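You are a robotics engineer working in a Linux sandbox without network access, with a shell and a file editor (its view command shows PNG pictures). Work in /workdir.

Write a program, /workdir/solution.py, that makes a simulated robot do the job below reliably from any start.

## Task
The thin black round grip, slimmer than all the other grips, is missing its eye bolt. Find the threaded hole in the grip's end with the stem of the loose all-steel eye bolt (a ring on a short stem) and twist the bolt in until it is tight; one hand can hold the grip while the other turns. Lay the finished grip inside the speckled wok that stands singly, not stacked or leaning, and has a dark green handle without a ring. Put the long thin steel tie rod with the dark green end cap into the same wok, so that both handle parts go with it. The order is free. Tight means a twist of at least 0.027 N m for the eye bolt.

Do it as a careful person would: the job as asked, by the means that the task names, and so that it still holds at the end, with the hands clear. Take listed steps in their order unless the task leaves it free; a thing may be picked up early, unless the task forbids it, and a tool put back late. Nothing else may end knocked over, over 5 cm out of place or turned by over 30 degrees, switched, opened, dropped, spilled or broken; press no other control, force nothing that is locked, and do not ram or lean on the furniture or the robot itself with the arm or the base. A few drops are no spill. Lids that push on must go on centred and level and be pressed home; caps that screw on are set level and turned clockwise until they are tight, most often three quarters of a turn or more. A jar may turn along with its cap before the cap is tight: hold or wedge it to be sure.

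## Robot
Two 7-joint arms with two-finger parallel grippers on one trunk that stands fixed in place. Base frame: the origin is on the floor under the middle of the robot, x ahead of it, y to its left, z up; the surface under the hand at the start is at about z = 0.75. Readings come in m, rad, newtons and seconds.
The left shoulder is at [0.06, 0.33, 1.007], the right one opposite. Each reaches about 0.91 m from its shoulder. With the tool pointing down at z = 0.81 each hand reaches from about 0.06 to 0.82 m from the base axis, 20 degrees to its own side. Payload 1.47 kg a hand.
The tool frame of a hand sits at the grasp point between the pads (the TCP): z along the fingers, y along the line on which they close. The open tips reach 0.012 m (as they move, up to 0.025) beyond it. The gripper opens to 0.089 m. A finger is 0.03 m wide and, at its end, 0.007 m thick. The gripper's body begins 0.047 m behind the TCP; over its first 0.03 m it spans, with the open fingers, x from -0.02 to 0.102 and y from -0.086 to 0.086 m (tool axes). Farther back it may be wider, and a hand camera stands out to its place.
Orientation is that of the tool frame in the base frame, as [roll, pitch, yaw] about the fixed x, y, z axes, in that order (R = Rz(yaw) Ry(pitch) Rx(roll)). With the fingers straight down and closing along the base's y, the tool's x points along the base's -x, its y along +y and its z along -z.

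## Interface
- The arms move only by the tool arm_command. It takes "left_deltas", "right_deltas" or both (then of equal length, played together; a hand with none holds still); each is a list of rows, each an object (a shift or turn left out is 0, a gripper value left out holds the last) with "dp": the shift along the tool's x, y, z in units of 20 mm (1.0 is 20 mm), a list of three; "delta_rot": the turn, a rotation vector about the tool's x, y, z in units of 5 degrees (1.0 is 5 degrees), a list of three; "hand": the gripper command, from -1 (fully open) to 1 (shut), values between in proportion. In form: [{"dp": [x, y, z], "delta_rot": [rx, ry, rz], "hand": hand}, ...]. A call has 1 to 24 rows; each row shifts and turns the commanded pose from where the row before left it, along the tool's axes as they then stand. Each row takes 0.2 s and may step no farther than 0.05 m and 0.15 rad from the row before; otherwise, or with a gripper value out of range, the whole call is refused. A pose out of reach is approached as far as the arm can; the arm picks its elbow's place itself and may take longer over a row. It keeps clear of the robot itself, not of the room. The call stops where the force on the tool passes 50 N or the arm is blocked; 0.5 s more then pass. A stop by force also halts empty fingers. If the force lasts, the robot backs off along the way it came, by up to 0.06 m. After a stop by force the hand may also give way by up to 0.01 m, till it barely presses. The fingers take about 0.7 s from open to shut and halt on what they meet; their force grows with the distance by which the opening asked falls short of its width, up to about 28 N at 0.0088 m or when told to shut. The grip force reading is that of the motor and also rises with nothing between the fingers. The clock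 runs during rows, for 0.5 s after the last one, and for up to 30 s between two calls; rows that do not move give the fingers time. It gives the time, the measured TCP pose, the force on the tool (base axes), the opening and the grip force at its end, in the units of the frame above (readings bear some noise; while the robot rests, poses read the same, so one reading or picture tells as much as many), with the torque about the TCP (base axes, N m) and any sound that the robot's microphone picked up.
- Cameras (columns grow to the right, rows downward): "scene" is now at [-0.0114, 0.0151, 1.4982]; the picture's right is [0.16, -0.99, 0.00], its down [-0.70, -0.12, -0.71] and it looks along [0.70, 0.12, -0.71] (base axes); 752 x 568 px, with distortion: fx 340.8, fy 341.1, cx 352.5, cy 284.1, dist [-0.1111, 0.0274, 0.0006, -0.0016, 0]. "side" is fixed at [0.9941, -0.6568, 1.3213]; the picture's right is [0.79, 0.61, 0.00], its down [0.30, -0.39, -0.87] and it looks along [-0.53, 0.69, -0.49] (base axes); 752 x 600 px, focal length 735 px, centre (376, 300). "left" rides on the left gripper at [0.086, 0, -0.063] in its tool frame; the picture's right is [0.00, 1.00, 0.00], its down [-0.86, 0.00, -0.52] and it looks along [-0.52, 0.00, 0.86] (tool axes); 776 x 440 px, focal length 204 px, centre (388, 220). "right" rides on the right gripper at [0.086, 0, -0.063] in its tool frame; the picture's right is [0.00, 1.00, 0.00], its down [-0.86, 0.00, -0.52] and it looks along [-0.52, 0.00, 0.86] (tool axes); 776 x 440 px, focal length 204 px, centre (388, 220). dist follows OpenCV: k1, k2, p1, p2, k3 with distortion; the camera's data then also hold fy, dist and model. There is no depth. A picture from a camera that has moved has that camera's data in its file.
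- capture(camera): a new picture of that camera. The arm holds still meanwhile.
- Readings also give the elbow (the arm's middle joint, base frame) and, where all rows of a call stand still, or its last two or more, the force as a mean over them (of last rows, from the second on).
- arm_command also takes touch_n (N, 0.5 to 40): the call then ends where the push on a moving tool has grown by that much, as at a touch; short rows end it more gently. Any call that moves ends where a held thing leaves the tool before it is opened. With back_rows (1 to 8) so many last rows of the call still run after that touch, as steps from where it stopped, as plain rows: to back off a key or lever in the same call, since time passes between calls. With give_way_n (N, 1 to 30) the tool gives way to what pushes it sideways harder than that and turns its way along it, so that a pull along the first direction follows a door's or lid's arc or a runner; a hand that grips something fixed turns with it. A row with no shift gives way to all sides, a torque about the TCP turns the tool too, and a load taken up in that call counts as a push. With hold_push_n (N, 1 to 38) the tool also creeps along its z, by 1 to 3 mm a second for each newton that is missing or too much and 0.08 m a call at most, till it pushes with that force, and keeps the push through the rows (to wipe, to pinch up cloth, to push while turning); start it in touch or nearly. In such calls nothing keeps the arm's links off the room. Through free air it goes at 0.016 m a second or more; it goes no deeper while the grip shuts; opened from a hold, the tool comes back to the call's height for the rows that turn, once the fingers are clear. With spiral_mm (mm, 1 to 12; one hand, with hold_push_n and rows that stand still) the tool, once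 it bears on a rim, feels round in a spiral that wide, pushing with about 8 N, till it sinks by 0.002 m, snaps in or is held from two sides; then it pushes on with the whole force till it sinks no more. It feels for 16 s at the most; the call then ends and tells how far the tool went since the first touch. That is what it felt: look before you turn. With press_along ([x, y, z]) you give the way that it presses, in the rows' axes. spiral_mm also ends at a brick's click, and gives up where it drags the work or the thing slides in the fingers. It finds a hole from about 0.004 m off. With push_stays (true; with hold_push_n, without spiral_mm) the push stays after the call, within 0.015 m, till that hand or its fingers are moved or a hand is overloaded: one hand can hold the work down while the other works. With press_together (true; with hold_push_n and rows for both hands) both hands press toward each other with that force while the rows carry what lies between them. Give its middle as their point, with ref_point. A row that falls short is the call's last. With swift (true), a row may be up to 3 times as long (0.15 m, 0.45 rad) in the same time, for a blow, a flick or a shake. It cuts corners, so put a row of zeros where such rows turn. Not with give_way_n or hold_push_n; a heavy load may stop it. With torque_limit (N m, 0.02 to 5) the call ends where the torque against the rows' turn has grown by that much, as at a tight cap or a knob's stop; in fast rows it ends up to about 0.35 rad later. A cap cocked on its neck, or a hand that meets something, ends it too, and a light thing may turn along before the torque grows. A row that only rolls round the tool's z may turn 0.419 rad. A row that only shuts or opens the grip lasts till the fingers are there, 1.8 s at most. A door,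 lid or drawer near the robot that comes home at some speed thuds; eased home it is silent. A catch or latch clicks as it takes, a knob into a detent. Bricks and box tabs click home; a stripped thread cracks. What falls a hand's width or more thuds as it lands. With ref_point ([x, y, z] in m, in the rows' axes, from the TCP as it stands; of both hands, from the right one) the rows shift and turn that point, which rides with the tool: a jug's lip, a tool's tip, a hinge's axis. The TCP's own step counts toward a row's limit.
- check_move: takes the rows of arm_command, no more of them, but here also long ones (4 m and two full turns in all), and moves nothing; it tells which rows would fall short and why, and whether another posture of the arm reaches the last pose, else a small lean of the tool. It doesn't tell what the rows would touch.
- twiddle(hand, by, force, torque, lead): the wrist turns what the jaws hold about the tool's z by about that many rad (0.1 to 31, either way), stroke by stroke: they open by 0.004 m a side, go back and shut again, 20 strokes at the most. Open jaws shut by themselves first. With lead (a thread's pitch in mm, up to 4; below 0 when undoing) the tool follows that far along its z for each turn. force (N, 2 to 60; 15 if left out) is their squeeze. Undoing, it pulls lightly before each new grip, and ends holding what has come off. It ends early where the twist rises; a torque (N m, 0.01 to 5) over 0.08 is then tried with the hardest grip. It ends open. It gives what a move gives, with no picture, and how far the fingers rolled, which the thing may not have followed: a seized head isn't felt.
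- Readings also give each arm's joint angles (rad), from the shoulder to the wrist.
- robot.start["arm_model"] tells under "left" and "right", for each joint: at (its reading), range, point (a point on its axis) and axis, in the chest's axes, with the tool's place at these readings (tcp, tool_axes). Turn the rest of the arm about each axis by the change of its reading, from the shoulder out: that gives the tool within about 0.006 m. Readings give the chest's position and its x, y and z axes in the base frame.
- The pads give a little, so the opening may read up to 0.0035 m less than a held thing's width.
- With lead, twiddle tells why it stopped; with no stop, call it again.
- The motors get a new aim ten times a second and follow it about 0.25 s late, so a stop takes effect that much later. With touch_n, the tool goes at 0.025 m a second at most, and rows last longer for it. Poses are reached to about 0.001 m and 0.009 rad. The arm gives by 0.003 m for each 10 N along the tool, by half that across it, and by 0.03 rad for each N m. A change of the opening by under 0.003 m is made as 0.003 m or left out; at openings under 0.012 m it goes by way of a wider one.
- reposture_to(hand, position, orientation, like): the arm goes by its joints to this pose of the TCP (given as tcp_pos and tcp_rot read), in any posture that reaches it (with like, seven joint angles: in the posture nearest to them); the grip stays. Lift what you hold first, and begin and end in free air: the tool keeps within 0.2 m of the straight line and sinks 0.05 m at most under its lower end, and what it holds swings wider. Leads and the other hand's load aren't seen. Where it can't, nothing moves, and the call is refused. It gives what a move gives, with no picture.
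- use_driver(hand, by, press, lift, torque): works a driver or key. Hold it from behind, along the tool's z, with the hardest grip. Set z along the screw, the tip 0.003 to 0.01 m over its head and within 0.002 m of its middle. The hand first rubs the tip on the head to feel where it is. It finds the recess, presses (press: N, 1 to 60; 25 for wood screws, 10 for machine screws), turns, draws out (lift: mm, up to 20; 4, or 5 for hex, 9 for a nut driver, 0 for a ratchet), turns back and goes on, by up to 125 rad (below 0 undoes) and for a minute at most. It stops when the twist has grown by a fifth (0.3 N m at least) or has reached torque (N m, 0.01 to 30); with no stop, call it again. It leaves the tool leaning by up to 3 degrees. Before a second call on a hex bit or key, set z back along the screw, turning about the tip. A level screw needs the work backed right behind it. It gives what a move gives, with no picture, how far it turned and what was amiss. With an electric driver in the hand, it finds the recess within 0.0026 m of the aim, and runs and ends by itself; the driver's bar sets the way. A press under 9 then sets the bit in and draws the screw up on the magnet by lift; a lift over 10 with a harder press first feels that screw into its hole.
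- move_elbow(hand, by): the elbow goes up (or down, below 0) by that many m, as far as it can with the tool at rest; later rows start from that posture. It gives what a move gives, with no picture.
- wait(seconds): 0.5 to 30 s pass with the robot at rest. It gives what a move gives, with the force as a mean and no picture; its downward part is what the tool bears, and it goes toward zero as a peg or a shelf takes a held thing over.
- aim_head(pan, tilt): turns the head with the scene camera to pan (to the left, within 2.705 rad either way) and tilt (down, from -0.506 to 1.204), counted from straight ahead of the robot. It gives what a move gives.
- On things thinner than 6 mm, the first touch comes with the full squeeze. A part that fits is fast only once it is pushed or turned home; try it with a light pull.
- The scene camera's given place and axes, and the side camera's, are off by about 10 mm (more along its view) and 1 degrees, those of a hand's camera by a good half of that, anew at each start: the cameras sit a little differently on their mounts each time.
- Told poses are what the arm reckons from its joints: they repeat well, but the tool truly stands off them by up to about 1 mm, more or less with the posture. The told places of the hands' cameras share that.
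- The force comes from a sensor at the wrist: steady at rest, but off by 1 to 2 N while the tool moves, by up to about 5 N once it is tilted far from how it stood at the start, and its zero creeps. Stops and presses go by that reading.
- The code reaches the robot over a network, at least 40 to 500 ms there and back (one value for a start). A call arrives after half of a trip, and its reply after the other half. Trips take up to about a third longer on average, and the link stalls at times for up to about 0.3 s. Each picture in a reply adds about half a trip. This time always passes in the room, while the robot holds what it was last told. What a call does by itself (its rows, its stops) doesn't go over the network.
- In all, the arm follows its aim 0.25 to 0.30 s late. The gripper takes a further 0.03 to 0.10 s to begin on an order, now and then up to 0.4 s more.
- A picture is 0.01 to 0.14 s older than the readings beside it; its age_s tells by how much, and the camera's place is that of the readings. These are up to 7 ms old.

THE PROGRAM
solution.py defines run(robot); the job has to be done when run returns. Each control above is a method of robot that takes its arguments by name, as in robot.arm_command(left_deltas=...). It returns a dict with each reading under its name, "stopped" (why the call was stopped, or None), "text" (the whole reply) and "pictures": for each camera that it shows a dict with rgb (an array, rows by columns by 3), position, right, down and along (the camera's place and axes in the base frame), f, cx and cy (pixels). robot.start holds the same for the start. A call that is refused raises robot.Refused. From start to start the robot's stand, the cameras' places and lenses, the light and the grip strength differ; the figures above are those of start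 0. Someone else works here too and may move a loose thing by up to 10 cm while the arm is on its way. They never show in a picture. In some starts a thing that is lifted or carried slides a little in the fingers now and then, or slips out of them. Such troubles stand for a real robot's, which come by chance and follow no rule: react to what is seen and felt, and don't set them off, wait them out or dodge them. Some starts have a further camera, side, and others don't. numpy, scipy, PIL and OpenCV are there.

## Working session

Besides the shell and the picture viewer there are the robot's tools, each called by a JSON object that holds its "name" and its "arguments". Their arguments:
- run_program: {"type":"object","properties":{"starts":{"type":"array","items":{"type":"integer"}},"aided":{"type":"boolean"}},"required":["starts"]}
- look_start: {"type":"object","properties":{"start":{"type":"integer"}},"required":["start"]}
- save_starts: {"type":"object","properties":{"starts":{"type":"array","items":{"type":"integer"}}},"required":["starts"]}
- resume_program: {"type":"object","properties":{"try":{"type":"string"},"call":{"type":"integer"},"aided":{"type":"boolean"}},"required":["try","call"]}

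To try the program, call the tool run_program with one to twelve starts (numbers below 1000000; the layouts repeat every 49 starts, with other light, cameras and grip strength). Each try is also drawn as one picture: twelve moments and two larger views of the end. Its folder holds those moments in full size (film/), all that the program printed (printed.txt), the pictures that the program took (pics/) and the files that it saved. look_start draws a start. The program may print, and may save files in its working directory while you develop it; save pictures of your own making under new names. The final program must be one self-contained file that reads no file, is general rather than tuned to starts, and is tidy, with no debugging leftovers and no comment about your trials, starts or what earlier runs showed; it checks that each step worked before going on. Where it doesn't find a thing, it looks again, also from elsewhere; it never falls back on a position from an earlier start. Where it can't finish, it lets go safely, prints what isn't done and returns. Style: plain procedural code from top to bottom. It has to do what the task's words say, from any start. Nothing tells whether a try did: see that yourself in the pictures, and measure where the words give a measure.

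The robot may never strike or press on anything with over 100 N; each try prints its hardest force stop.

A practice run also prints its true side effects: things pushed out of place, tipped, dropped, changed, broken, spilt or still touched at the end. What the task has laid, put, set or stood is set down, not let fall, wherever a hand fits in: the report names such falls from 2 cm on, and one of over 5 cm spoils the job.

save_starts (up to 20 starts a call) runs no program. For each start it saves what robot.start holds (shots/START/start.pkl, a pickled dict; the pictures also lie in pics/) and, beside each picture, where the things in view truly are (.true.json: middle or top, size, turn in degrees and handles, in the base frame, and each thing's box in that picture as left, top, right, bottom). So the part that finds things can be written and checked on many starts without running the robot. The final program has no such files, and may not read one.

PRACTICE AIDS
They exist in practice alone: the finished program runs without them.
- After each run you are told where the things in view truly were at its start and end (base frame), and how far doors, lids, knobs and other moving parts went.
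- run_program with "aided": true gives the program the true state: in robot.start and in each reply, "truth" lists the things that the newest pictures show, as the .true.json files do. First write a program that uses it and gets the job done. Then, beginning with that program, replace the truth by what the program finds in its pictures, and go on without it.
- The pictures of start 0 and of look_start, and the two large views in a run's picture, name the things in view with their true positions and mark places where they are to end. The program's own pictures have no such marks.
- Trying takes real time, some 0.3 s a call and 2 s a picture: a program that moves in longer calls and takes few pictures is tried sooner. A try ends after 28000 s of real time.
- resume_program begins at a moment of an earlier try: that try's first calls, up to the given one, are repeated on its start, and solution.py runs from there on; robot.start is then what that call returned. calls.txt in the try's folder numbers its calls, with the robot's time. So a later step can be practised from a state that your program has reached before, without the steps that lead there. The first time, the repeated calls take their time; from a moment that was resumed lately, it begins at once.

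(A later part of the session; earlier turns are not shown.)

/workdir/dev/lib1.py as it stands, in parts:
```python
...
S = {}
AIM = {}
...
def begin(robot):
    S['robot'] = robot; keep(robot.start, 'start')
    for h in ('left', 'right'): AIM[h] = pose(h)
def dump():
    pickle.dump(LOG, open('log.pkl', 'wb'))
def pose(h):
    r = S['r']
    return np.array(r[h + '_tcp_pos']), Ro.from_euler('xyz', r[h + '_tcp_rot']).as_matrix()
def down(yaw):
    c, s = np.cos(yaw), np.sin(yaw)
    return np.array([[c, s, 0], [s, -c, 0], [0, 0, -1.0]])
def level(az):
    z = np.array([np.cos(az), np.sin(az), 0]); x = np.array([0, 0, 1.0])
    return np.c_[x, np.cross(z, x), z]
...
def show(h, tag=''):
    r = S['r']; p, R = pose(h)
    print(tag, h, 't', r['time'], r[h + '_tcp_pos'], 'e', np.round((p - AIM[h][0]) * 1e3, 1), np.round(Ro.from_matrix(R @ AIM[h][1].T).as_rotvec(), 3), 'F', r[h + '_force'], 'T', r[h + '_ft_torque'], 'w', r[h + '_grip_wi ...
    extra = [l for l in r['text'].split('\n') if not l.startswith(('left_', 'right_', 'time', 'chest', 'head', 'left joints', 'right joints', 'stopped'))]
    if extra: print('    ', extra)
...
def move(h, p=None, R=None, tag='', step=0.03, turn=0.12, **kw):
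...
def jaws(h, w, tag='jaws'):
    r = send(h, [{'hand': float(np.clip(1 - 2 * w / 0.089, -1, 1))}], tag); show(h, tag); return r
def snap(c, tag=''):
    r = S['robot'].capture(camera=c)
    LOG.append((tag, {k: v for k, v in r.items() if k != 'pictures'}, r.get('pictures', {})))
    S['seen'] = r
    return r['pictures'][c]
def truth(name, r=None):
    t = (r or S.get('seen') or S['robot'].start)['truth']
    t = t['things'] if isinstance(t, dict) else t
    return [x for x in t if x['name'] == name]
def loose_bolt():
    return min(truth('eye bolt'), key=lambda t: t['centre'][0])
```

```bash
cd /workdir; cat > dev/mont.py <<'E'
import sys,cv2,numpy as np,glob
# usage: mont.py out cols scale files...
out,cols,sc=sys.argv[1],int(sys.argv[2]),float(sys.argv[3])
ims=[]
for f in sys.argv[4:]:
    crop=None
    if '@' in f: f,c=f.split('@');crop=list(map(int,c.split(',')))
    i=cv2.imread(f)
    if crop:i=i[crop[1]:crop[3],crop[0]:crop[2]]
    i=cv2.resize(i,None,fx=sc,fy=sc,interpolation=cv2.INTER_CUBIC if sc>1 else cv2.INTER_AREA)
    cv2.putText(i,f.split('/')[-1][:-4],(3,14),0,.5,(0,0,255),1);ims.append(i)
H=max(i.shape[0] for i in ims);W=max(i.shape[1] for i in ims)
ims=[cv2.copyMakeBorder(i,0,H-i.shape[0],0,W-i.shape[1],0) for i in ims]
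while len(ims)%cols:ims.append(np.zeros_like(ims[0]))
cv2.imwrite(out,np.vstack([np.hstack(ims[k:k+cols]) for k in range(0,len(ims),cols)]))
E
ls runs/004_start0/pics/*.png; head -12 runs/004_start0/printed.txt; python3 dev/mont.py view/a.png 2 1 $(ls runs/004_start0/pics/*.png | tail -6)
```

```text
runs/004_start0/pics/000_left.png
runs/004_start0/pics/000_right.png
runs/004_start0/pics/000_scene.png
runs/004_start0/pics/000_side.png
runs/004_start0/pics/005_left.png
runs/004_start0/pics/010_left.png
runs/004_start0/pics/013_left.png
runs/004_start0/pics/017_left.png
runs/004_start0/pics/018_side.png
runs/004_start0/pics/027_left.png
runs/004_start0/pics/028_right.png
runs/004_start0/pics/029_side.png
runs/004_start0/pics/031_left.png
runs/004_start0/pics/032_right.png
runs/004_start0/pics/033_side.png
park right t 1.8 [0.3497, -0.3501, 1.05] e [-0.3 -0.1  0. ] [ 0.002 -0.    -0.001] F [0.2, 0.3, 0.2] T [-0.04, 0.04, 0.0] w 0.0888 0.1 q [ 1.1  -1.01 -0.71  2.33 -0.58  1.67 -2.54] None
over left t 5.2 [0.4391, -0.0592, 0.8212] e [ 0.1  0.8 -0.8] [ 0.002  0.002 -0.001] F [-0.4, -0.1, 0.0] T [0.0, -0.05, 0.0] w 0.0888 0.1 q [ 1.    0.44 -0.22  1.92  0.13  0.8  -2.43] None
jaws left t 6.7 [0.4392, -0.0592, 0.821] e [ 0.2  0.8 -1. ] [-0.001  0.    -0.001] F [-0.3, 0.0, 0.3] T [0.0, -0.04, 0.0] w 0.0444 0.1 q [ 1.    0.44 -0.22  1.92  0.13  0.8  -2.43] None
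{'name': 'eye bolt', 'centre': [0.419, -0.06, 0.752], 'size': [0.031, 0.006, 0.043], 'yaw': -90.0, 'tilt': 90, 'foot_top_z': [0.749, 0.755]}
low left t 8.4 [0.4221, -0.0595, 0.7852] e [0.1 0.5 0.2] [-0.001  0.    -0.001] F [0.0, 0.1, 0.0] T [-0.02, -0.01, 0.01] w 0.0444 0.0 q [ 1.01  0.47 -0.2   1.99  0.14  0.7  -2.42] None
touch left t 10.8 [0.4221, -0.0596, 0.7738] e [0.1 0.4 8.8] [-0.001  0.    -0.001] F [-0.2, -0.2, 0.5] T [0.02, -0.04, 0.01] w 0.0444 0.0 q [ 1.    0.49 -0.18  1.99  0.14  0.67 -2.42] stopped in row 8 (left hand): the force on the tool changed by as much as was asked; the commanded pose now lies on the row's line, as far along as the tool got
up left t 11.9 [0.422, -0.0596, 0.7747] e [ 0.   0.4 -0.6] [-0.001  0.    -0.001] F [-0.1, 0.1, 0.0] T [-0.01, -0.02, 0.01] w 0.0444 0.1 q [ 1.    0.49 -0.18  1.99  0.14  0.68 -2.42] None
jaws left t 13.5 [0.4222, -0.0597, 0.7757] e [0.2 0.3 0.4] [-0.001  0.    -0.001] F [0.1, -0.3, 1.8] T [0.0, 0.0, 0.01] w 0.0288 27.5 q [ 1.    0.49 -0.19  1.99  0.14  0.68 -2.42] None
 left t 13.5 [0.4222, -0.0597, 0.7757] e [0.2 0.3 0.4] [-0.001  0.    -0.001] F [0.1, -0.3, 1.8] T [0.0, 0.0, 0.01] w 0.0288 27.5 q [ 1.    0.49 -0.19  1.99  0.14  0.68 -2.42] None
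lift left t 15.2 [0.4217, -0.0597, 0.8052] e [-0.3  0.3 -0.1] [-0.001  0.    -0.001] F [-0.3, -0.2, -0.4] T [0.04, -0.05, 0.01] w 0.0288 28.3 q [ 1.    0.43 -0.19  1.98  0.12  0.74 -2.4 ] None
{'name': 'eye bolt', 'centre': [0.419, -0.059, 0.782], 'size': [0.031, 0.006, 0.043], 'yaw': -90.0, 'tilt': 90, 'foot_top_z': [0.779, 0.785]}
lift left t 17.3 [0.4205, -0.0195, 0.9005] e [0.5 0.5 0.5] [ 0.    -0.002 -0.001] F [-0.5, 0.2, -0.1] T [-0.03, -0.09, 0.0] w 0.0288 27.8 q [ 0.97  0.18 -0.21  2.02  0.04  0.94 -2.4 ] None
```

View /workdir/view/a.png

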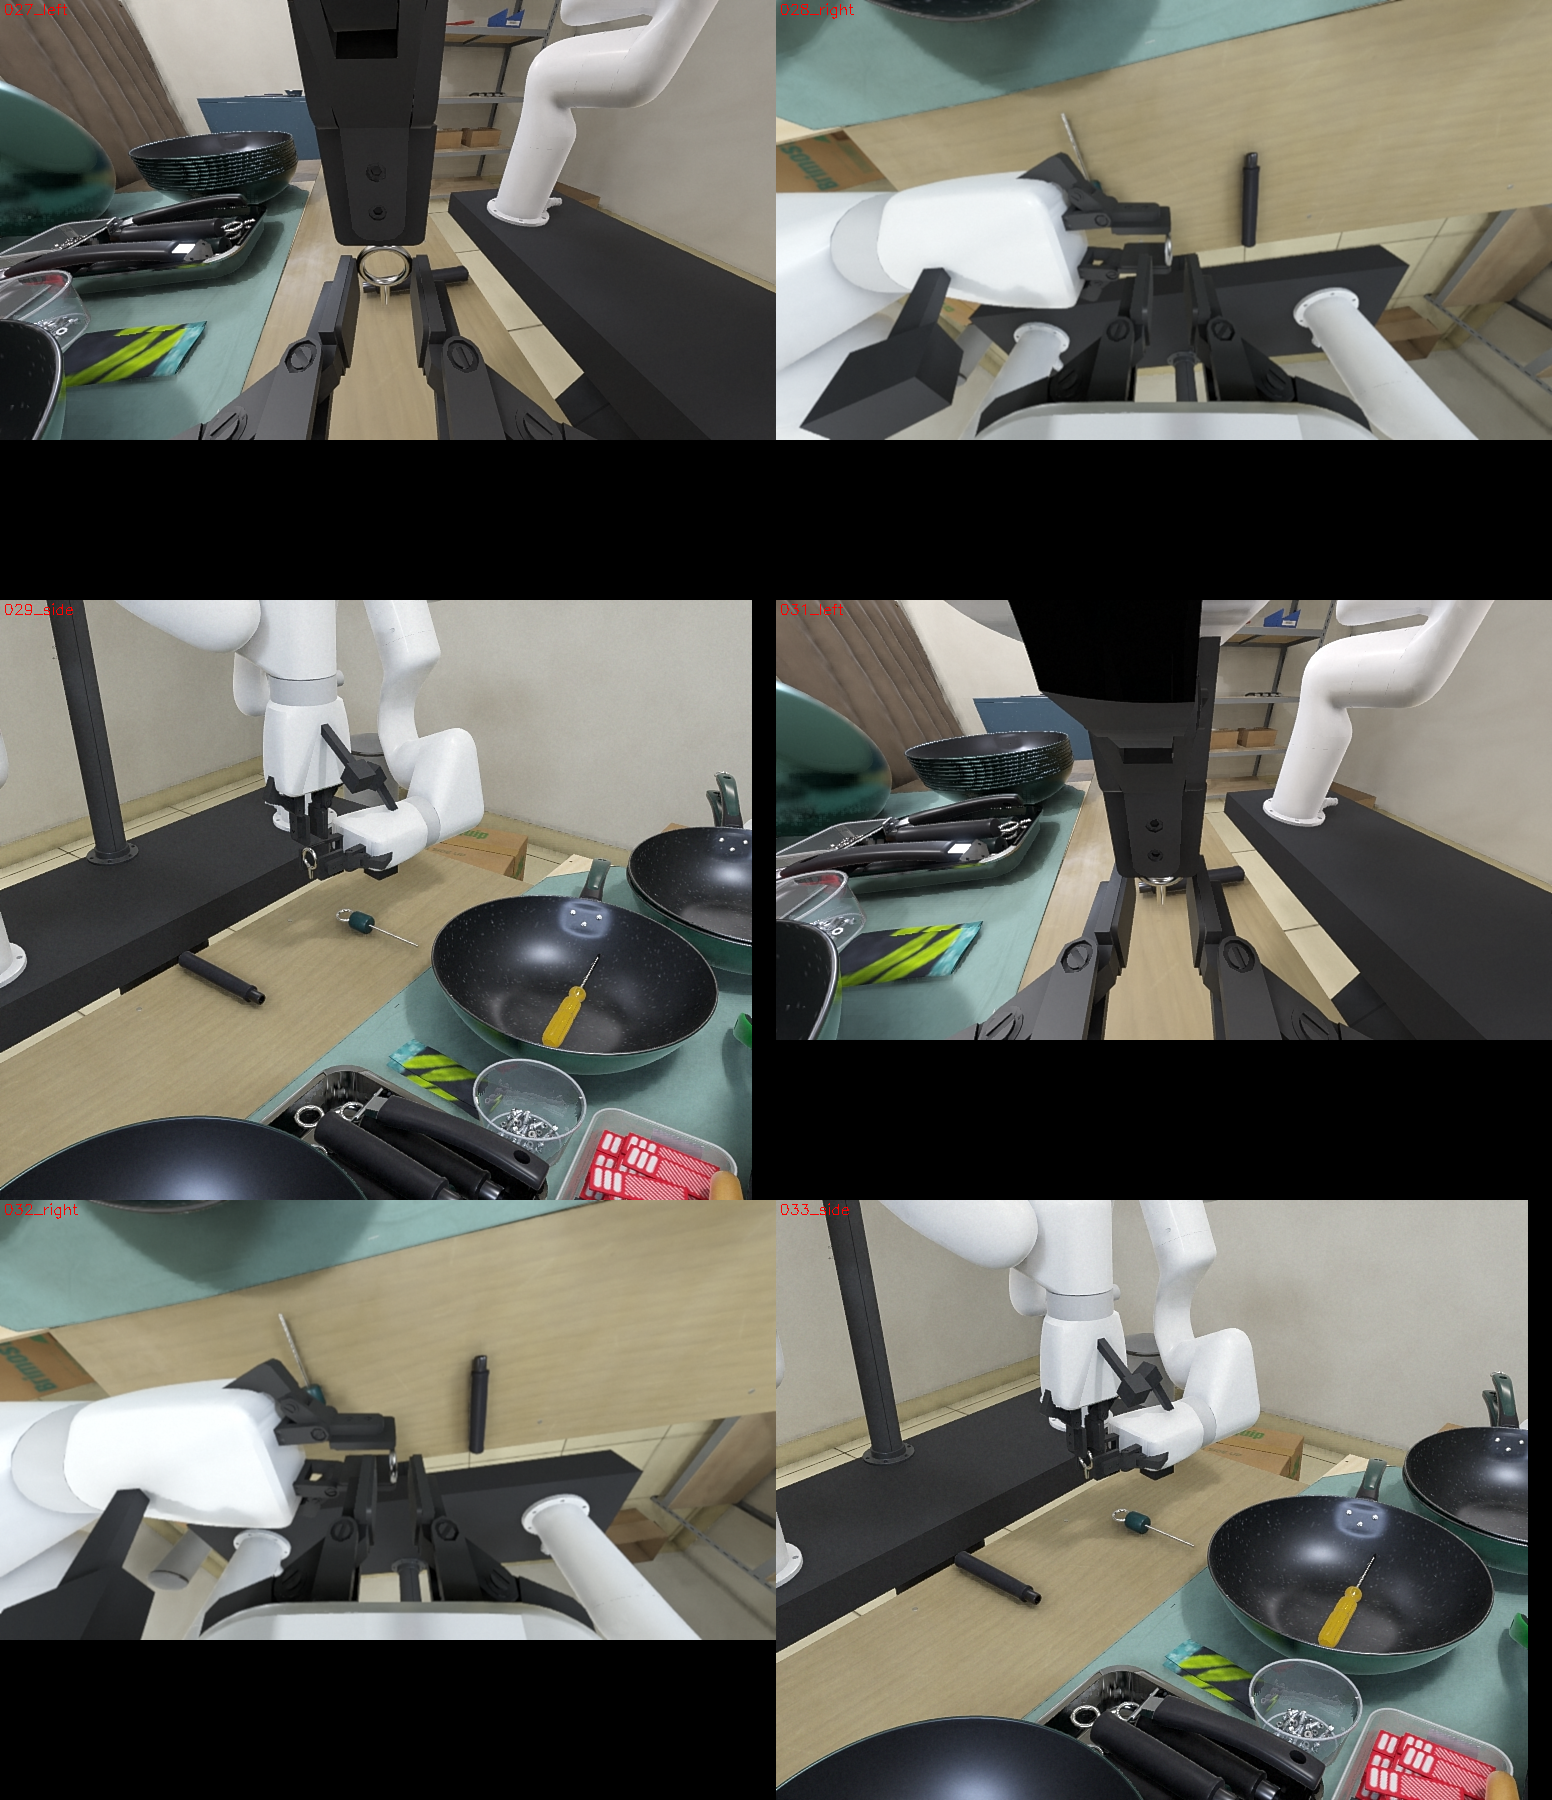

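```bash
cd /workdir; cat > dev/e3.py <<'E'
def run(robot):
    begin(robot)
    try:
        D = down(np.pi); L = level(np.radians(-100)); B = down(np.radians(-10))
        jaws('right', 0.0); show('left')
        jaws('left', 0.05); show('right')
        move('right', AIM['right'][0] + [0, 0, 0.03], None, 'up'); snap('left', 'inB'); print(loose_bolt())
        move('right', [0.40, -0.38, 1.05], None, 'away')
        move('left', [0.40, -0.02, 0.92], D, 'down'); jaws('left', 0.06)
        for k in range(3):
            snap('left', 'grip'); g = truth('thin round grip')[0]; print(g)
            c = np.array(g['centre']); a = np.radians(g['yaw'] + 90); u = np.array([np.cos(a), np.sin(a), 0])
            if u[0] < 0: u = -u; a += np.pi
            p = c - u * 0.024; R = down(a + np.pi)
            move('left', [p[0], p[1], [0.84, 0.81, 0.777][k]], R, 'to grip')
        jaws('left', 0.0); snap('left', 'gripheld')
        move('left', AIM['left'][0] + [0, 0, 0.04], None, 'lift', step=0.01)
        move('left', [0.42, -0.02, 0.90], None, 'lift')
        move('left', [0.42, -0.02, 0.90], L, 'level'); snap('left', 'level'); g = truth('thin round grip')[0]; print(g)
        top = np.array(g['centre']); top[2] = g['foot_top_z'][1]
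        move('right', top + [0, -0.1, 0.13], B, 'above')
        move('right', top + [0, 0, 0.10], B, 'above'); snap('left', 'pre'); snap('right', 'pre')
        b = max(truth('eye bolt'), key=lambda t: t['centre'][2]); print(b, truth('thin round grip'))
        d = top - np.array(b['centre']); d[2] = top[2] + 0.004 - b['foot_top_z'][0]
        move('right', AIM['right'][0] + d, B, 'near', step=0.01); snap('left', 'pre'); snap('right', 'pre'); snap('side')
        b = max(truth('eye bolt'), key=lambda t: t['centre'][2]); print(b, truth('thin round grip'))
    finally:
        dump()
E
cat dev/lib1.py dev/e3.py > solution.py; tail -3 runs/004_start0/calls.txt
```

```text
25 39.4 s capture
26 39.8 s capture
27 40.3 s capture
```

{"name": "resume_program", "arguments": {"try": "runs/004_start0", "call": 24, "aided": true}}

```text
start 0: the program ran to its end; ended at 83 s after 28 calls; force stops 0; side effects: grip is still touched; picture: runs/005_start0/film.png
truly, at the start (base frame, m): thin round grip middle [0.356, -0.155, 0.761], turned -90.0 degrees; wok top [0.737, 0.048, 0.753], turned -75.0 degrees; handle tie rod middle [0.442, 0.063, 0.764], turned -90.0 degrees; speckled wok middle [0.737, 0.048, 0.794], turned -75.0 degrees; tie rod end cap middle [0.415, 0.063, 0.764], slid to 0.0002 (shut 0.0, open 0.08); eye bolt middle [0.419, -0.06, 0.752], turned -90.0 degrees; eye bolt middle [0.638, -0.288, 0.796], turned -90.0 degrees; eye bolt middle [0.651, -0.239, 0.77], turned -90.0 degrees; eye bolt middle [0.639, -0.338, 0.77], turned -90.0 degrees; eye bolt middle [0.657, -0.305, 0.77], turned -90.0 degrees; thick round grip middle [0.723, -0.288, 0.796], turned -90.0 degrees; patterned rag middle [0.681, -0.122, 0.752], its own corners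 [[0.613, -0.136, 0.755], [0.62, -0.1, 0.753], [0.744, -0.109, 0.753], [0.738, -0.145, 0.755]], 41% lying open; wok handle middle [0.747, -0.23, 0.793], turned -175.0 degrees; wok handle middle [0.673, 0.279, 0.811], turned -74.0 degrees; eyeless round grip middle [0.72, -0.272, 0.77], turned -90.0 degrees
truly, at the end (base frame, m): thin round grip middle [0.418, -0.034, 0.876], turned -17.0 degrees; wok top [0.737, 0.048, 0.753], turned -75.0 degrees; handle tie rod middle [0.442, 0.063, 0.764], turned -90.0 degrees; speckled wok middle [0.737, 0.048, 0.794], turned -75.0 degrees; eye bolt middle [0.404, -0.01, 0.752], turned 90.0 degrees; tie rod end cap middle [0.415, 0.063, 0.764], slid to 0.0002 (shut 0.0, open 0.08); patterned rag middle [0.681, -0.122, 0.752], its own corners [[0.613, -0.136, 0.755], [0.62, -0.1, 0.753], [0.744, -0.109, 0.753], [0.738, -0.145, 0.755]], 41% lying open; eye bolt middle [0.651, -0.239, 0.77], turned -90.0 degrees; screwdriver middle [0.742, 0.077, 0.773], turned 6.0 degrees; eye bolt middle [0.638, -0.288, 0.796], turned -90.0 degrees; eye bolt middle [0.657, -0.305, 0.77], turned -90.0 degrees; screw middle [0.772, -0.131, 0.762], turned -91.0 degrees; nut middle [0.767, -0.148, 0.756], turned -87.0 degrees; nut middle [0.763, -0.167, 0.757], turned -71.0 degrees; nut middle [0.767, -0.156, 0.757], turned -74.0 degrees; screw middle [0.775, -0.147, 0.762], turned 108.0 degrees
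truly, parts that move: tie rod end cap slides from 0 (shut) to 80 (open) mm: 0.2 at the start, 0.2 to 0.2 on the way, 0.2 at the end
[0.356, -0.155, 0.761], 'size': [0.022, 0.022, 0.148], 'yaw': -90.0, 'tilt': 90, 'foot_top_z': [0.75, 0.772]}
to grip left t 57.9 [0.3326, -0.1556, 0.7767] e [ 0.6 -0.6 -0.3] [-0.004 -0.     0.004] F [0.0, -0.2, -0.2] T [0.03, -0.01, 0.01] w 0.0595 0.2 q [ 1.12  0.55 -0.07  1.88  0.06  0.72 -2.12] None
jaws left t 59.6 [0.3326, -0.1553, 0.7765] e [ 0.6 -0.3 -0.5] [-0.004 -0.002  0.004] F [-0.1, -0.2, -0.1] T [0.04, -0.02, 0.02] w 0.0223 27.5 q [ 1.12  0.55 -0.07  1.88  0.06  0.71 -2.12] None
lift left t 61.9 [0.3322, -0.1548, 0.8165] e [ 0.2  0.2 -0.5] [-0.002 -0.     0.004] F [-0.2, -0.1, -1.0] T [0.01, -0.02, 0.01] w 0.0223 27.3 q [ 1.12  0.47 -0.06  1.87  0.04  0.8  -2.11] None
lift left t 64.2 [0.4202, -0.0192, 0.8999] e [ 0.2  0.8 -0.1] [-0.004 -0.002  0.004] F [-0.5, -0.5, -0.6] T [0.07, -0.07, 0.0] w 0.0221 27.6 q [ 0.9   0.18 -0.13  2.03  0.03  0.94 -2.39] None
level left t 68.5 [0.421, -0.0199, 0.9001] e [1.  0.1 0.1] [0.    0.    0.005] F [-0.2, -0.2, -0.8] T [-0.03, 0.01, 0.04] w 0.0221 27.8 q [ 0.37  0.45 -0.11  2.27  1.68  1.57 -2.72] None
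{'name': 'thin round grip', 'centre': [0.418, -0.034, 0.876], 'size': [0.022, 0.022, 0.148], 'yaw': -16.0, 'tilt': 1, 'foot_top_z': [0.802, 0.95]}
above right t 71.6 [0.4182, -0.133, 1.0809] e [0.2 1.  0.9] [-0.004 -0.005 -0.   ] F [0.0, 0.1, 0.3] T [0.0, 0.0, 0.01] w 0.0 22.4 q [ 0.33 -0.24  0.15  1.96  0.03  1.41  0.65] None
above right t 73.3 [0.4185, -0.0334, 1.0512] e [0.5 0.6 1.2] [-0.004 -0.005 -0.   ] F [0.2, -0.3, 0.1] T [0.05, 0.03, 0.0] w 0.0 22.3 q [ 0.41 -0.05  0.28  1.86  0.01  1.33  0.86] None
{'name': 'eye bolt', 'centre': [0.638, -0.288, 0.796], 'size': [0.031, 0.006, 0.043], 'yaw': -90.0, 'tilt': 90, 'foot_top_z': [0.793, 0.799]} [{'name': 'thin round grip', 'centre': [0.418, -0.034, 0.876], 'size': [0.022, 0.022, 0.148], 'yaw': -17.0, 'tilt': 0, 'foot_top_z': [0.802, 0.95]}]
near right t 81.4 [0.2603, 0.1494, 1.1634] e [ 62.3 -70.6 -47.6] [-0.002 -0.006 -0.   ] F [0.3, -0.1, 0.0] T [0.02, 0.04, 0.0] w 0.0 22.4 q [ 0.75  0.26  0.55  1.19 -0.14  1.73  1.44] None
     ['right hand out of reach, approached as far as the arm can: row 4 (row 4: the arm would meet the other arm; short by 0.009 m and 0.0 rad)']
{'name': 'eye bolt', 'centre': [0.638, -0.288, 0.796], 'size': [0.031, 0.006, 0.043], 'yaw': -90.0, 'tilt': 90, 'foot_top_z': [0.793, 0.799]} [{'name': 'thin round grip', 'centre': [0.418, -0.034, 0.876], 'size': [0.022, 0.022, 0.148], 'yaw': -17.0, 'tilt': 0, 'foot_top_z': [0.802, 0.95]}]
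```

```bash
cd /workdir; head -12 runs/005_start0/printed.txt; ls runs/005_start0/pics/*.png; python3 dev/mont.py view/a.png 2 1 $(ls runs/005_start0/pics/*_left.png | sed -n '2,7p')
```

```text
jaws right t 40.5 [0.4178, -0.0412, 0.946] e [0.4 0.6 2.3] [ 0.002 -0.002 -0.   ] F [0.2, -0.2, 3.3] T [0.0, 0.02, 0.0] w 0.0 23.1 q [ 0.41 -0.01  0.26  2.12  0.    1.03  0.85] None
 left t 40.5 [0.4204, -0.0192, 0.8998] e [-0.1  0.3 -0.8] [ 0.003  0.001 -0.   ] F [-0.3, -0.1, -3.5] T [0.04, -0.03, 0.03] w 0.0288 28.0 q [ 0.42  0.45 -0.17  2.27  1.69  1.59 -2.7 ] None
jaws left t 41.8 [0.4205, -0.0192, 0.9001] e [ 0.   0.3 -0.5] [-0.003 -0.002  0.002] F [-0.2, -0.2, -0.1] T [-0.02, 0.0, 0.04] w 0.0496 0.1 q [ 0.42  0.45 -0.16  2.27  1.69  1.6  -2.71] None
     ['heard: thud']
 right t 41.8 [0.417, -0.0416, 0.944] e [-0.4  0.2  0.3] [0. 0. 0.] F [0.0, -0.1, 0.3] T [0.02, -0.01, 0.0] w 0.0 22.8 q [ 0.41 -0.01  0.26  2.12  0.    1.03  0.85] None
     ['heard: thud']
up right t 43.0 [0.4169, -0.0418, 0.9739] e [-0.5  0.   0.2] [-0.    -0.002  0.   ] F [-0.3, 0.0, 0.2] T [0.0, -0.03, 0.0] w 0.0 22.9 q [ 0.41 -0.04  0.26  2.06  0.01  1.12  0.84] None
{'name': 'eye bolt', 'centre': [0.404, -0.01, 0.752], 'size': [0.031, 0.006, 0.043], 'yaw': 90.0, 'tilt': 90, 'foot_top_z': [0.749, 0.755]}
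away right t 46.8 [0.3991, -0.3801, 1.0507] e [-0.9 -0.1  0.7] [ 0.004 -0.003  0.001] F [0.0, 0.0, 0.0] T [0.01, 0.01, 0.0] w 0.0 22.7 q [ 0.16 -0.48 -0.25  2.24 -0.11  1.37  0.14] None
down left t 51.0 [0.4, -0.0202, 0.9198] e [ 0.  -0.2 -0.2] [-0.004 -0.003  0.004] F [-0.1, -0.2, 0.0] T [0.03, -0.02, -0.01] w 0.0496 0.1 q [ 0.92  0.11 -0.12  2.06  0.02  0.98 -2.35] None
jaws left t 52.2 [0.4004, -0.0201, 0.9195] e [ 0.4 -0.1 -0.5] [-0.004 -0.002  0.004] F [0.1, -0.2, -0.4] T [0.03, 0.0, 0.01] w 0.0595 0.0 q [ 0.92  0.11 -0.12  2.05  0.02  0.98 -2.35] None
{'name': 'thin round grip', 'centre': [0.356, -0.155, 0.761], 'size': [0.022, 0.022, 0.148], 'yaw': -90.0, 'tilt': 90, 'foot_top_z': [0.75, 0.772]}
runs/005_start0/pics/036_left.png
runs/005_start0/pics/041_left.png
runs/005_start0/pics/043_left.png
runs/005_start0/pics/046_left.png
runs/005_start0/pics/049_left.png
runs/005_start0/pics/055_left.png
runs/005_start0/pics/058_left.png
runs/005_start0/pics/060_right.png
runs/005_start0/pics/064_left.png
runs/005_start0/pics/065_right.png
runs/005_start0/pics/066_side.png
```

View /workdir/view/a.png

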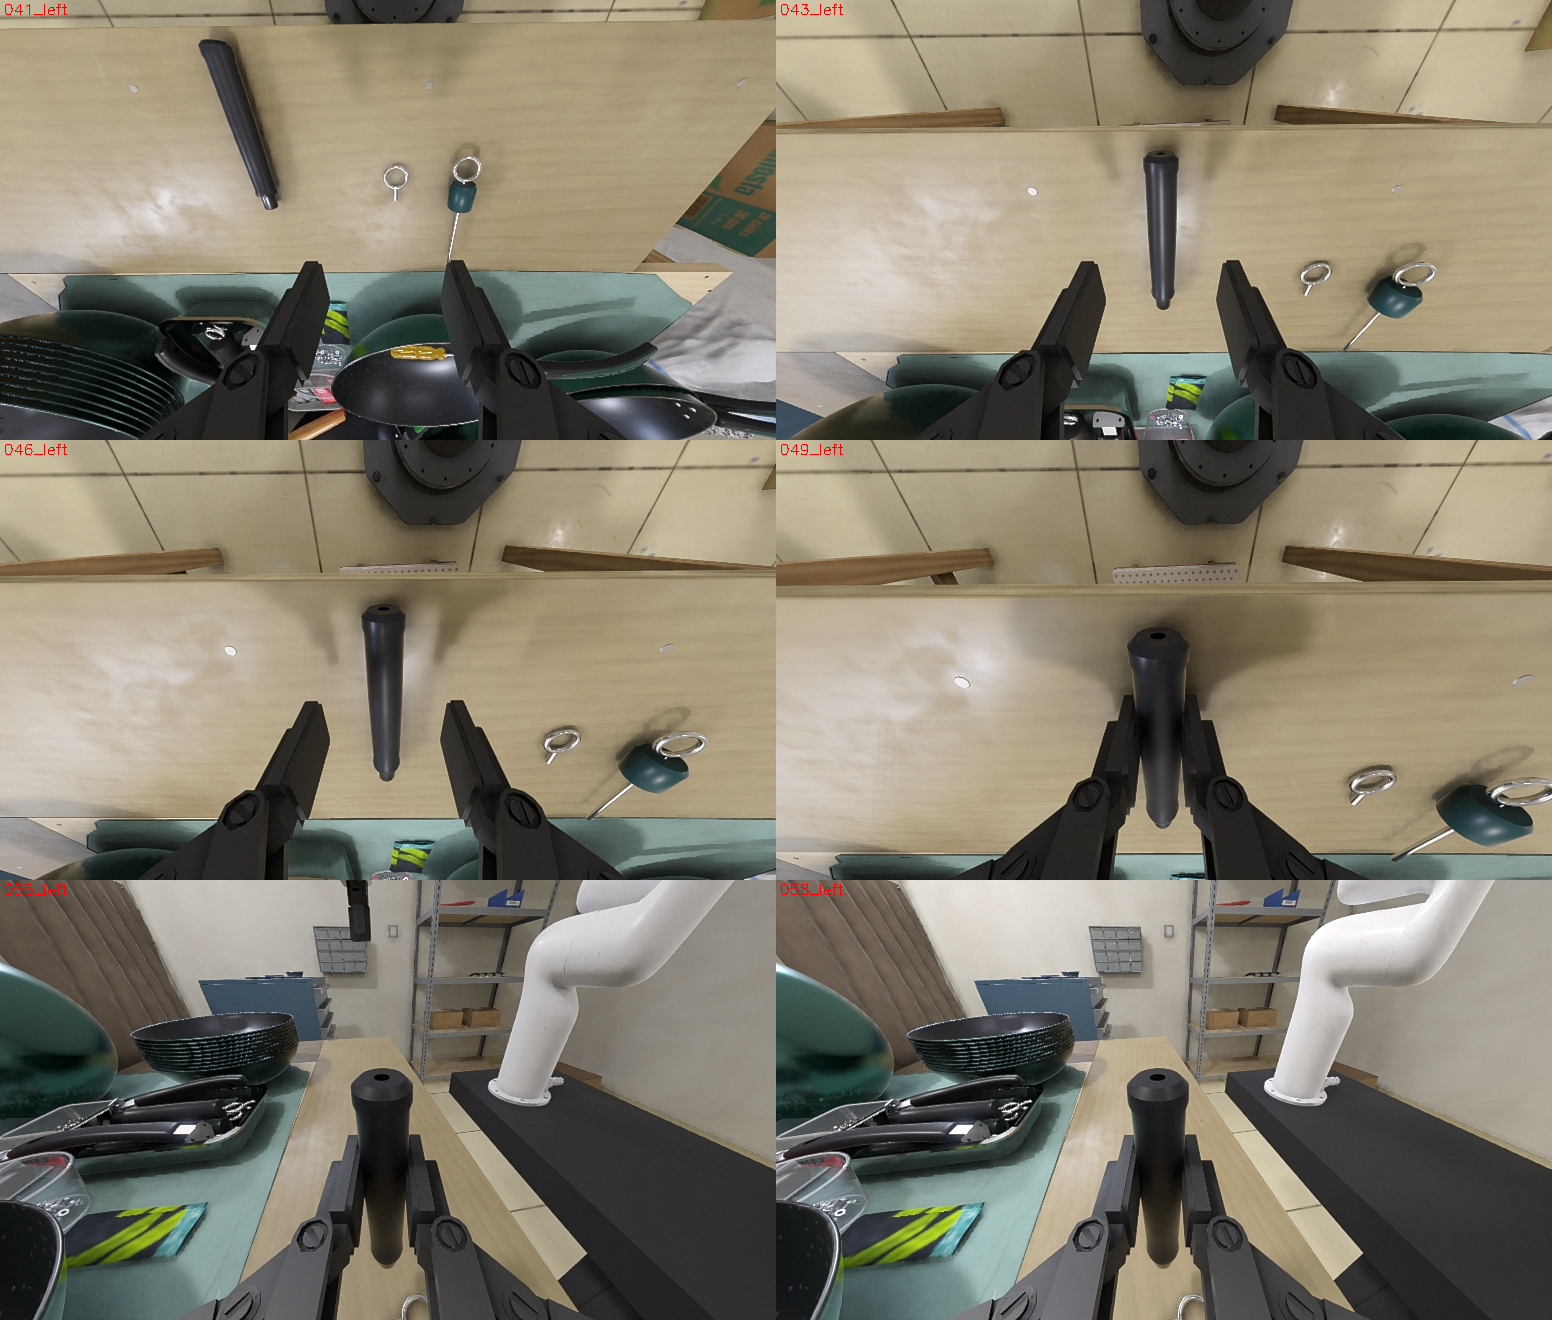

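```bash
cd /workdir; cat > dev/e4.py <<'E'
def run(robot):
    begin(robot)
    try:
        D = down(np.pi)
        move('right', [0.35, -0.3, 1.05], down(np.radians(90)), 'turn')
        B = down(np.radians(-10))
        move('right', [0.35, -0.3, 1.05], B, 'turn')
        jaws('right', 0.025)
        b = loose_bolt(); c = np.array(b['centre'])
        move('left', c + [0.02, 0, 0.07], D, 'over'); jaws('left', 0.02); snap('left', 'bolt')
        b = loose_bolt(); print(b); c = np.array(b['centre']); a = np.radians(b['yaw'] + 90); u = np.array([np.cos(a), np.sin(a), 0])
        ring = c - u * 0.006
        R = down(a + np.pi)
        p = ring + u * 0.0315
        move('left', [p[0], p[1], 0.785], R, 'low')
        move('left', [p[0], p[1], 0.765], R, 'touch', step=0.002, touch_n=2)
        move('left', AIM['left'][0] + [0, 0, 0.0002], R, 'up'); snap('left', 'around')
        zt = pose('left')[0][2]
        jaws('left', 0.0); show('left')
        move('left', AIM['left'][0] + [0, 0, 0.03], R, 'lift', step=0.01); snap('left', 'held'); print(loose_bolt())
        if S['r']['left_grip_width'] < 0.0003 and loose_bolt()['centre'][2] < 0.76: return
        move('left', [0.42, -0.02, 0.88], None, 'lift')
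        L = level(np.radians(-100))
        move('left', [0.42, -0.02, 0.88], L, 'level'); snap('left', 'level'); print(loose_bolt())
        pa, Ra = pose('left')
        ringp = pa + Ra @ [0.0315, 0, zt - 0.7522]
        move('right', ringp + [0, 0, 0.07], B, 'above'); snap('left', 'ho'); snap('right', 'ho')
        move('right', ringp + [0, 0, 0.018], B, 'down', step=0.003, touch_n=2); snap('left', 'ho'); snap('right', 'ho')
        jaws('right', 0.0); show('left'); snap('right', 'ho'); print(loose_bolt())
    finally:
        dump()
E
cat dev/lib1.py dev/e4.py > solution.py
```

```text
(no output)
```

{"name": "run_program", "arguments": {"starts": [0], "aided": true}}

```text
start 0: the program ran to its end; ended at 40 s after 24 calls; force stops 0; side effects: grip/cap is still touched; picture: runs/006_start0/film.png
truly, at the start (base frame, m): thin round grip middle [0.356, -0.155, 0.761], turned -90.0 degrees; wok top [0.737, 0.048, 0.753], turned -75.0 degrees; handle tie rod middle [0.442, 0.063, 0.764], turned -90.0 degrees; speckled wok middle [0.737, 0.048, 0.794], turned -75.0 degrees; tie rod end cap middle [0.415, 0.063, 0.764], slid to 0.0002 (shut 0.0, open 0.08); eye bolt middle [0.419, -0.06, 0.752], turned -90.0 degrees; eye bolt middle [0.638, -0.288, 0.796], turned -90.0 degrees; eye bolt middle [0.651, -0.239, 0.77], turned -90.0 degrees; eye bolt middle [0.639, -0.338, 0.77], turned -90.0 degrees; eye bolt middle [0.657, -0.305, 0.77], turned -90.0 degrees; thick round grip middle [0.723, -0.288, 0.796], turned -90.0 degrees; patterned rag middle [0.681, -0.122, 0.752], its own corners [[0.613, -0.136, 0.755], [0.62, -0.1, 0.753], [0.744, -0.109, 0.753], [0.738, -0.145, 0.755]], 41% lying open; wok handle middle [0.747, -0.23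, 0.793], turned -175.0 degrees; wok handle middle [0.673, 0.279, 0.811], turned -74.0 degrees; eyeless round grip middle [0.72, -0.272, 0.77], turned -90.0 degrees
truly, at the end (base frame, m): thin round grip middle [0.356, -0.155, 0.761], turned -90.0 degrees; wok top [0.737, 0.048, 0.753], turned -75.0 degrees; handle tie rod middle [0.442, 0.063, 0.764], turned -90.0 degrees; speckled wok middle [0.737, 0.048, 0.794], turned -75.0 degrees; eye bolt middle [0.416, -0.044, 0.904], turned -10.0 degrees; tie rod end cap middle [0.415, 0.063, 0.764], slid to 0.0002 (shut 0.0, open 0.08); patterned rag middle [0.681, -0.122, 0.752], its own corners [[0.613, -0.136, 0.755], [0.62, -0.1, 0.753], [0.744, -0.109, 0.753], [0.738, -0.145, 0.755]], 41% lying open; eye bolt middle [0.651, -0.239, 0.77], turned -90.0 degrees; screwdriver middle [0.742, 0.077, 0.773], turned 6.0 degrees; eye bolt middle [0.638, -0.288, 0.796], turned -90.0 degrees; eye bolt middle [0.657, -0.305, 0.77], turned -90.0 degrees; screw middle [0.772, -0.131, 0.762], turned -91.0 degrees; nut middle [0.767, -0.148, 0.756], turned -87.0 degrees; nut middle [0.763, -0.167, 0.757], turned -71.0 degrees; nut middle [0.767, -0.156, 0.757], turned -74.0 degrees; screw middle [0.775, -0.147, 0.762], turned 108.0 degrees
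truly, parts that move: tie rod end cap slides from 0 (shut) to 80 (open) mm: 0.2 at the start, 0.2 to 0.2 on the way, 0.2 at the end
, 0.02] w 0.0196 0.1 q [ 0.97  0.53 -0.19  1.92  0.15  0.7  -2.45] stopped in row 7 (left hand): the force on the tool changed by as much as was asked; the commanded pose now lies on the row's line, as far along as the tool got
up left t 19.2 [0.4446, -0.059, 0.7755] e [ 0.1  1.  -0.2] [-0.     0.    -0.002] F [-0.1, 0.0, 0.1] T [0.0, -0.01, 0.01] w 0.0196 0.1 q [ 0.97  0.53 -0.19  1.92  0.15  0.7  -2.45] None
jaws left t 20.9 [0.4446, -0.059, 0.7755] e [ 0.1  1.  -0.2] [-0.     0.    -0.002] F [-0.2, 0.0, 0.1] T [-0.01, -0.02, 0.02] w 0.0048 25.6 q [ 0.97  0.53 -0.19  1.92  0.15  0.7  -2.45] None
 left t 20.9 [0.4446, -0.059, 0.7755] e [ 0.1  1.  -0.2] [-0.     0.    -0.002] F [-0.2, 0.0, 0.1] T [-0.01, -0.02, 0.02] w 0.0048 25.6 q [ 0.97  0.53 -0.19  1.92  0.15  0.7  -2.45] None
lift left t 22.5 [0.4446, -0.0589, 0.8055] e [ 0.1  1.1 -0.2] [-0. -0.  0.] F [-0.1, -0.4, -0.1] T [0.06, -0.02, 0.0] w 0.0048 26.2 q [ 0.97  0.47 -0.19  1.91  0.13  0.77 -2.44] None
{'name': 'eye bolt', 'centre': [0.419, -0.059, 0.783], 'size': [0.031, 0.006, 0.043], 'yaw': -90.0, 'tilt': 89, 'foot_top_z': [0.779, 0.786]}
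lift left t 24.6 [0.4202, -0.0195, 0.8804] e [0.2 0.5 0.4] [-0. -0.  0.] F [0.0, 0.0, 0.0] T [0.0, 0.0, 0.0] w 0.0048 25.6 q [ 0.97  0.21 -0.21  2.05  0.06  0.89 -2.41] None
level left t 28.9 [0.4201, -0.0193, 0.88] e [0.1 0.7 0. ] [ 0.003  0.005 -0.   ] F [-0.3, 0.1, -0.4] T [-0.04, 0.01, 0.07] w 0.0043 25.9 q [ 0.38  0.5  -0.12  2.25  1.68  1.58 -2.74] None
{'name': 'eye bolt', 'centre': [0.416, -0.042, 0.904], 'size': [0.031, 0.006, 0.043], 'yaw': -1.0, 'tilt': 1, 'foot_top_z': [0.883, 0.926]}
above right t 32.1 [0.4156, -0.043, 0.9801] e [-0.6 -0.7 -1.4] [-0.003  0.004 -0.001] F [-0.2, -0.1, 0.4] T [0.03, -0.04, 0.01] w 0.0248 0.0 q [ 0.5  -0.05  0.18  2.05  0.01  1.14  0.85] None
down right t 37.5 [0.4157, -0.043, 0.9268] e [-0.5 -0.7 -2.7] [-0.003  0.004 -0.001] F [0.1, 0.0, 0.2] T [0.0, 0.01, 0.0] w 0.0248 0.1 q [0.5  0.   0.18 2.15 0.   0.99 0.86] None
jaws right t 39.9 [0.4156, -0.0438, 0.9269] e [-0.6 -1.5 -2.6] [-0.005  0.005 -0.003] F [-0.4, -2.6, 0.0] T [-0.06, 0.0, 0.0] w 0.0043 26.3 q [ 0.5   0.    0.18  2.15 -0.    0.99  0.86] None
 left t 39.9 [0.4206, -0.0181, 0.88] e [0.6 1.9 0. ] [ 0.001  0.001 -0.001] F [0.3, 2.3, 0.4] T [-0.06, 0.02, 0.04] w 0.0 23.1 q [ 0.38  0.51 -0.12  2.25  1.68  1.59 -2.75] None
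{'name': 'eye bolt', 'centre': [0.416, -0.044, 0.904], 'size': [0.031, 0.006, 0.043], 'yaw': -10.0, 'tilt': 1, 'foot_top_z': [0.882, 0.925]}
```

```bash
cd /workdir; ls runs/006_start0/pics/*.png; python3 dev/mont.py view/a.png 3 2.2 $(for f in $(ls runs/006_start0/pics/*.png | tail -8); do echo $f@270,170,510,370; done); tail -3 runs/006_start0/calls.txt
```

```text
runs/006_start0/pics/000_left.png
runs/006_start0/pics/000_right.png
runs/006_start0/pics/000_scene.png
runs/006_start0/pics/000_side.png
runs/006_start0/pics/008_left.png
runs/006_start0/pics/013_left.png
runs/006_start0/pics/016_left.png
runs/006_start0/pics/020_left.png
runs/006_start0/pics/023_left.png
runs/006_start0/pics/024_right.png
runs/006_start0/pics/027_left.png
runs/006_start0/pics/028_right.png
runs/006_start0/pics/030_right.png
22 38.3 s capture
23 39.9 s arm_command
24 40.2 s capture
```

View /workdir/view/a.png

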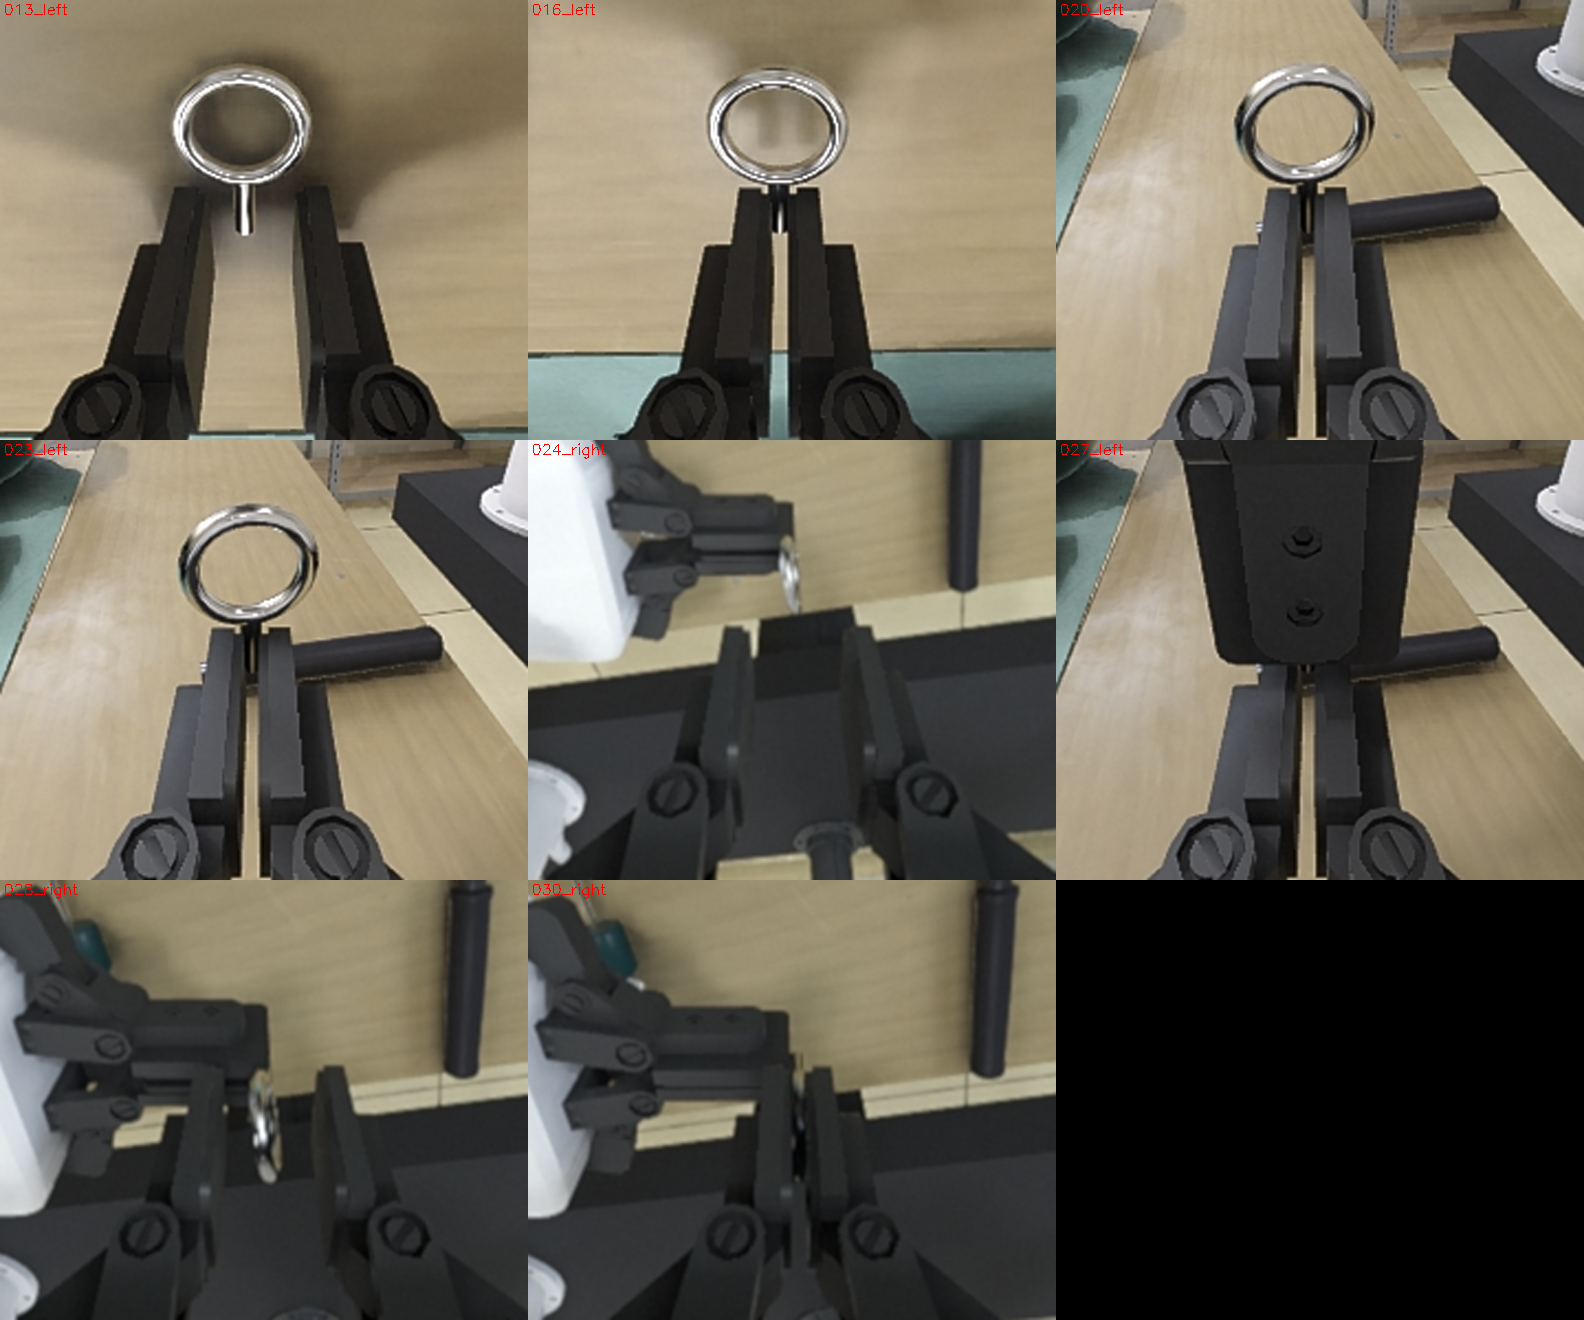

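```bash
cd /workdir; cat > dev/e5.py <<'E'
def run(robot):
    begin(robot)
    try:
        p0 = AIM['right'][0].copy()
        move('right', p0 + [0, 0, -0.008], None, 'deeper', step=0.001, touch_n=1.5); show('left')
        move('right', AIM['right'][0] + [0, 0, 0.0005], None, 'up')
        for k in range(3):
            for w in (0.012, 0.008, 0.004, 0.0):
                jaws('right', w); show('left')
            snap('right'); print(loose_bolt())
            jaws('right', 0.02)
            move('right', AIM['right'][0] + [0, 0, 0.0015], None, 'up')
    finally:
        dump()
E
cat dev/lib1.py dev/e5.py > solution.py
```

```text
(no output)
```

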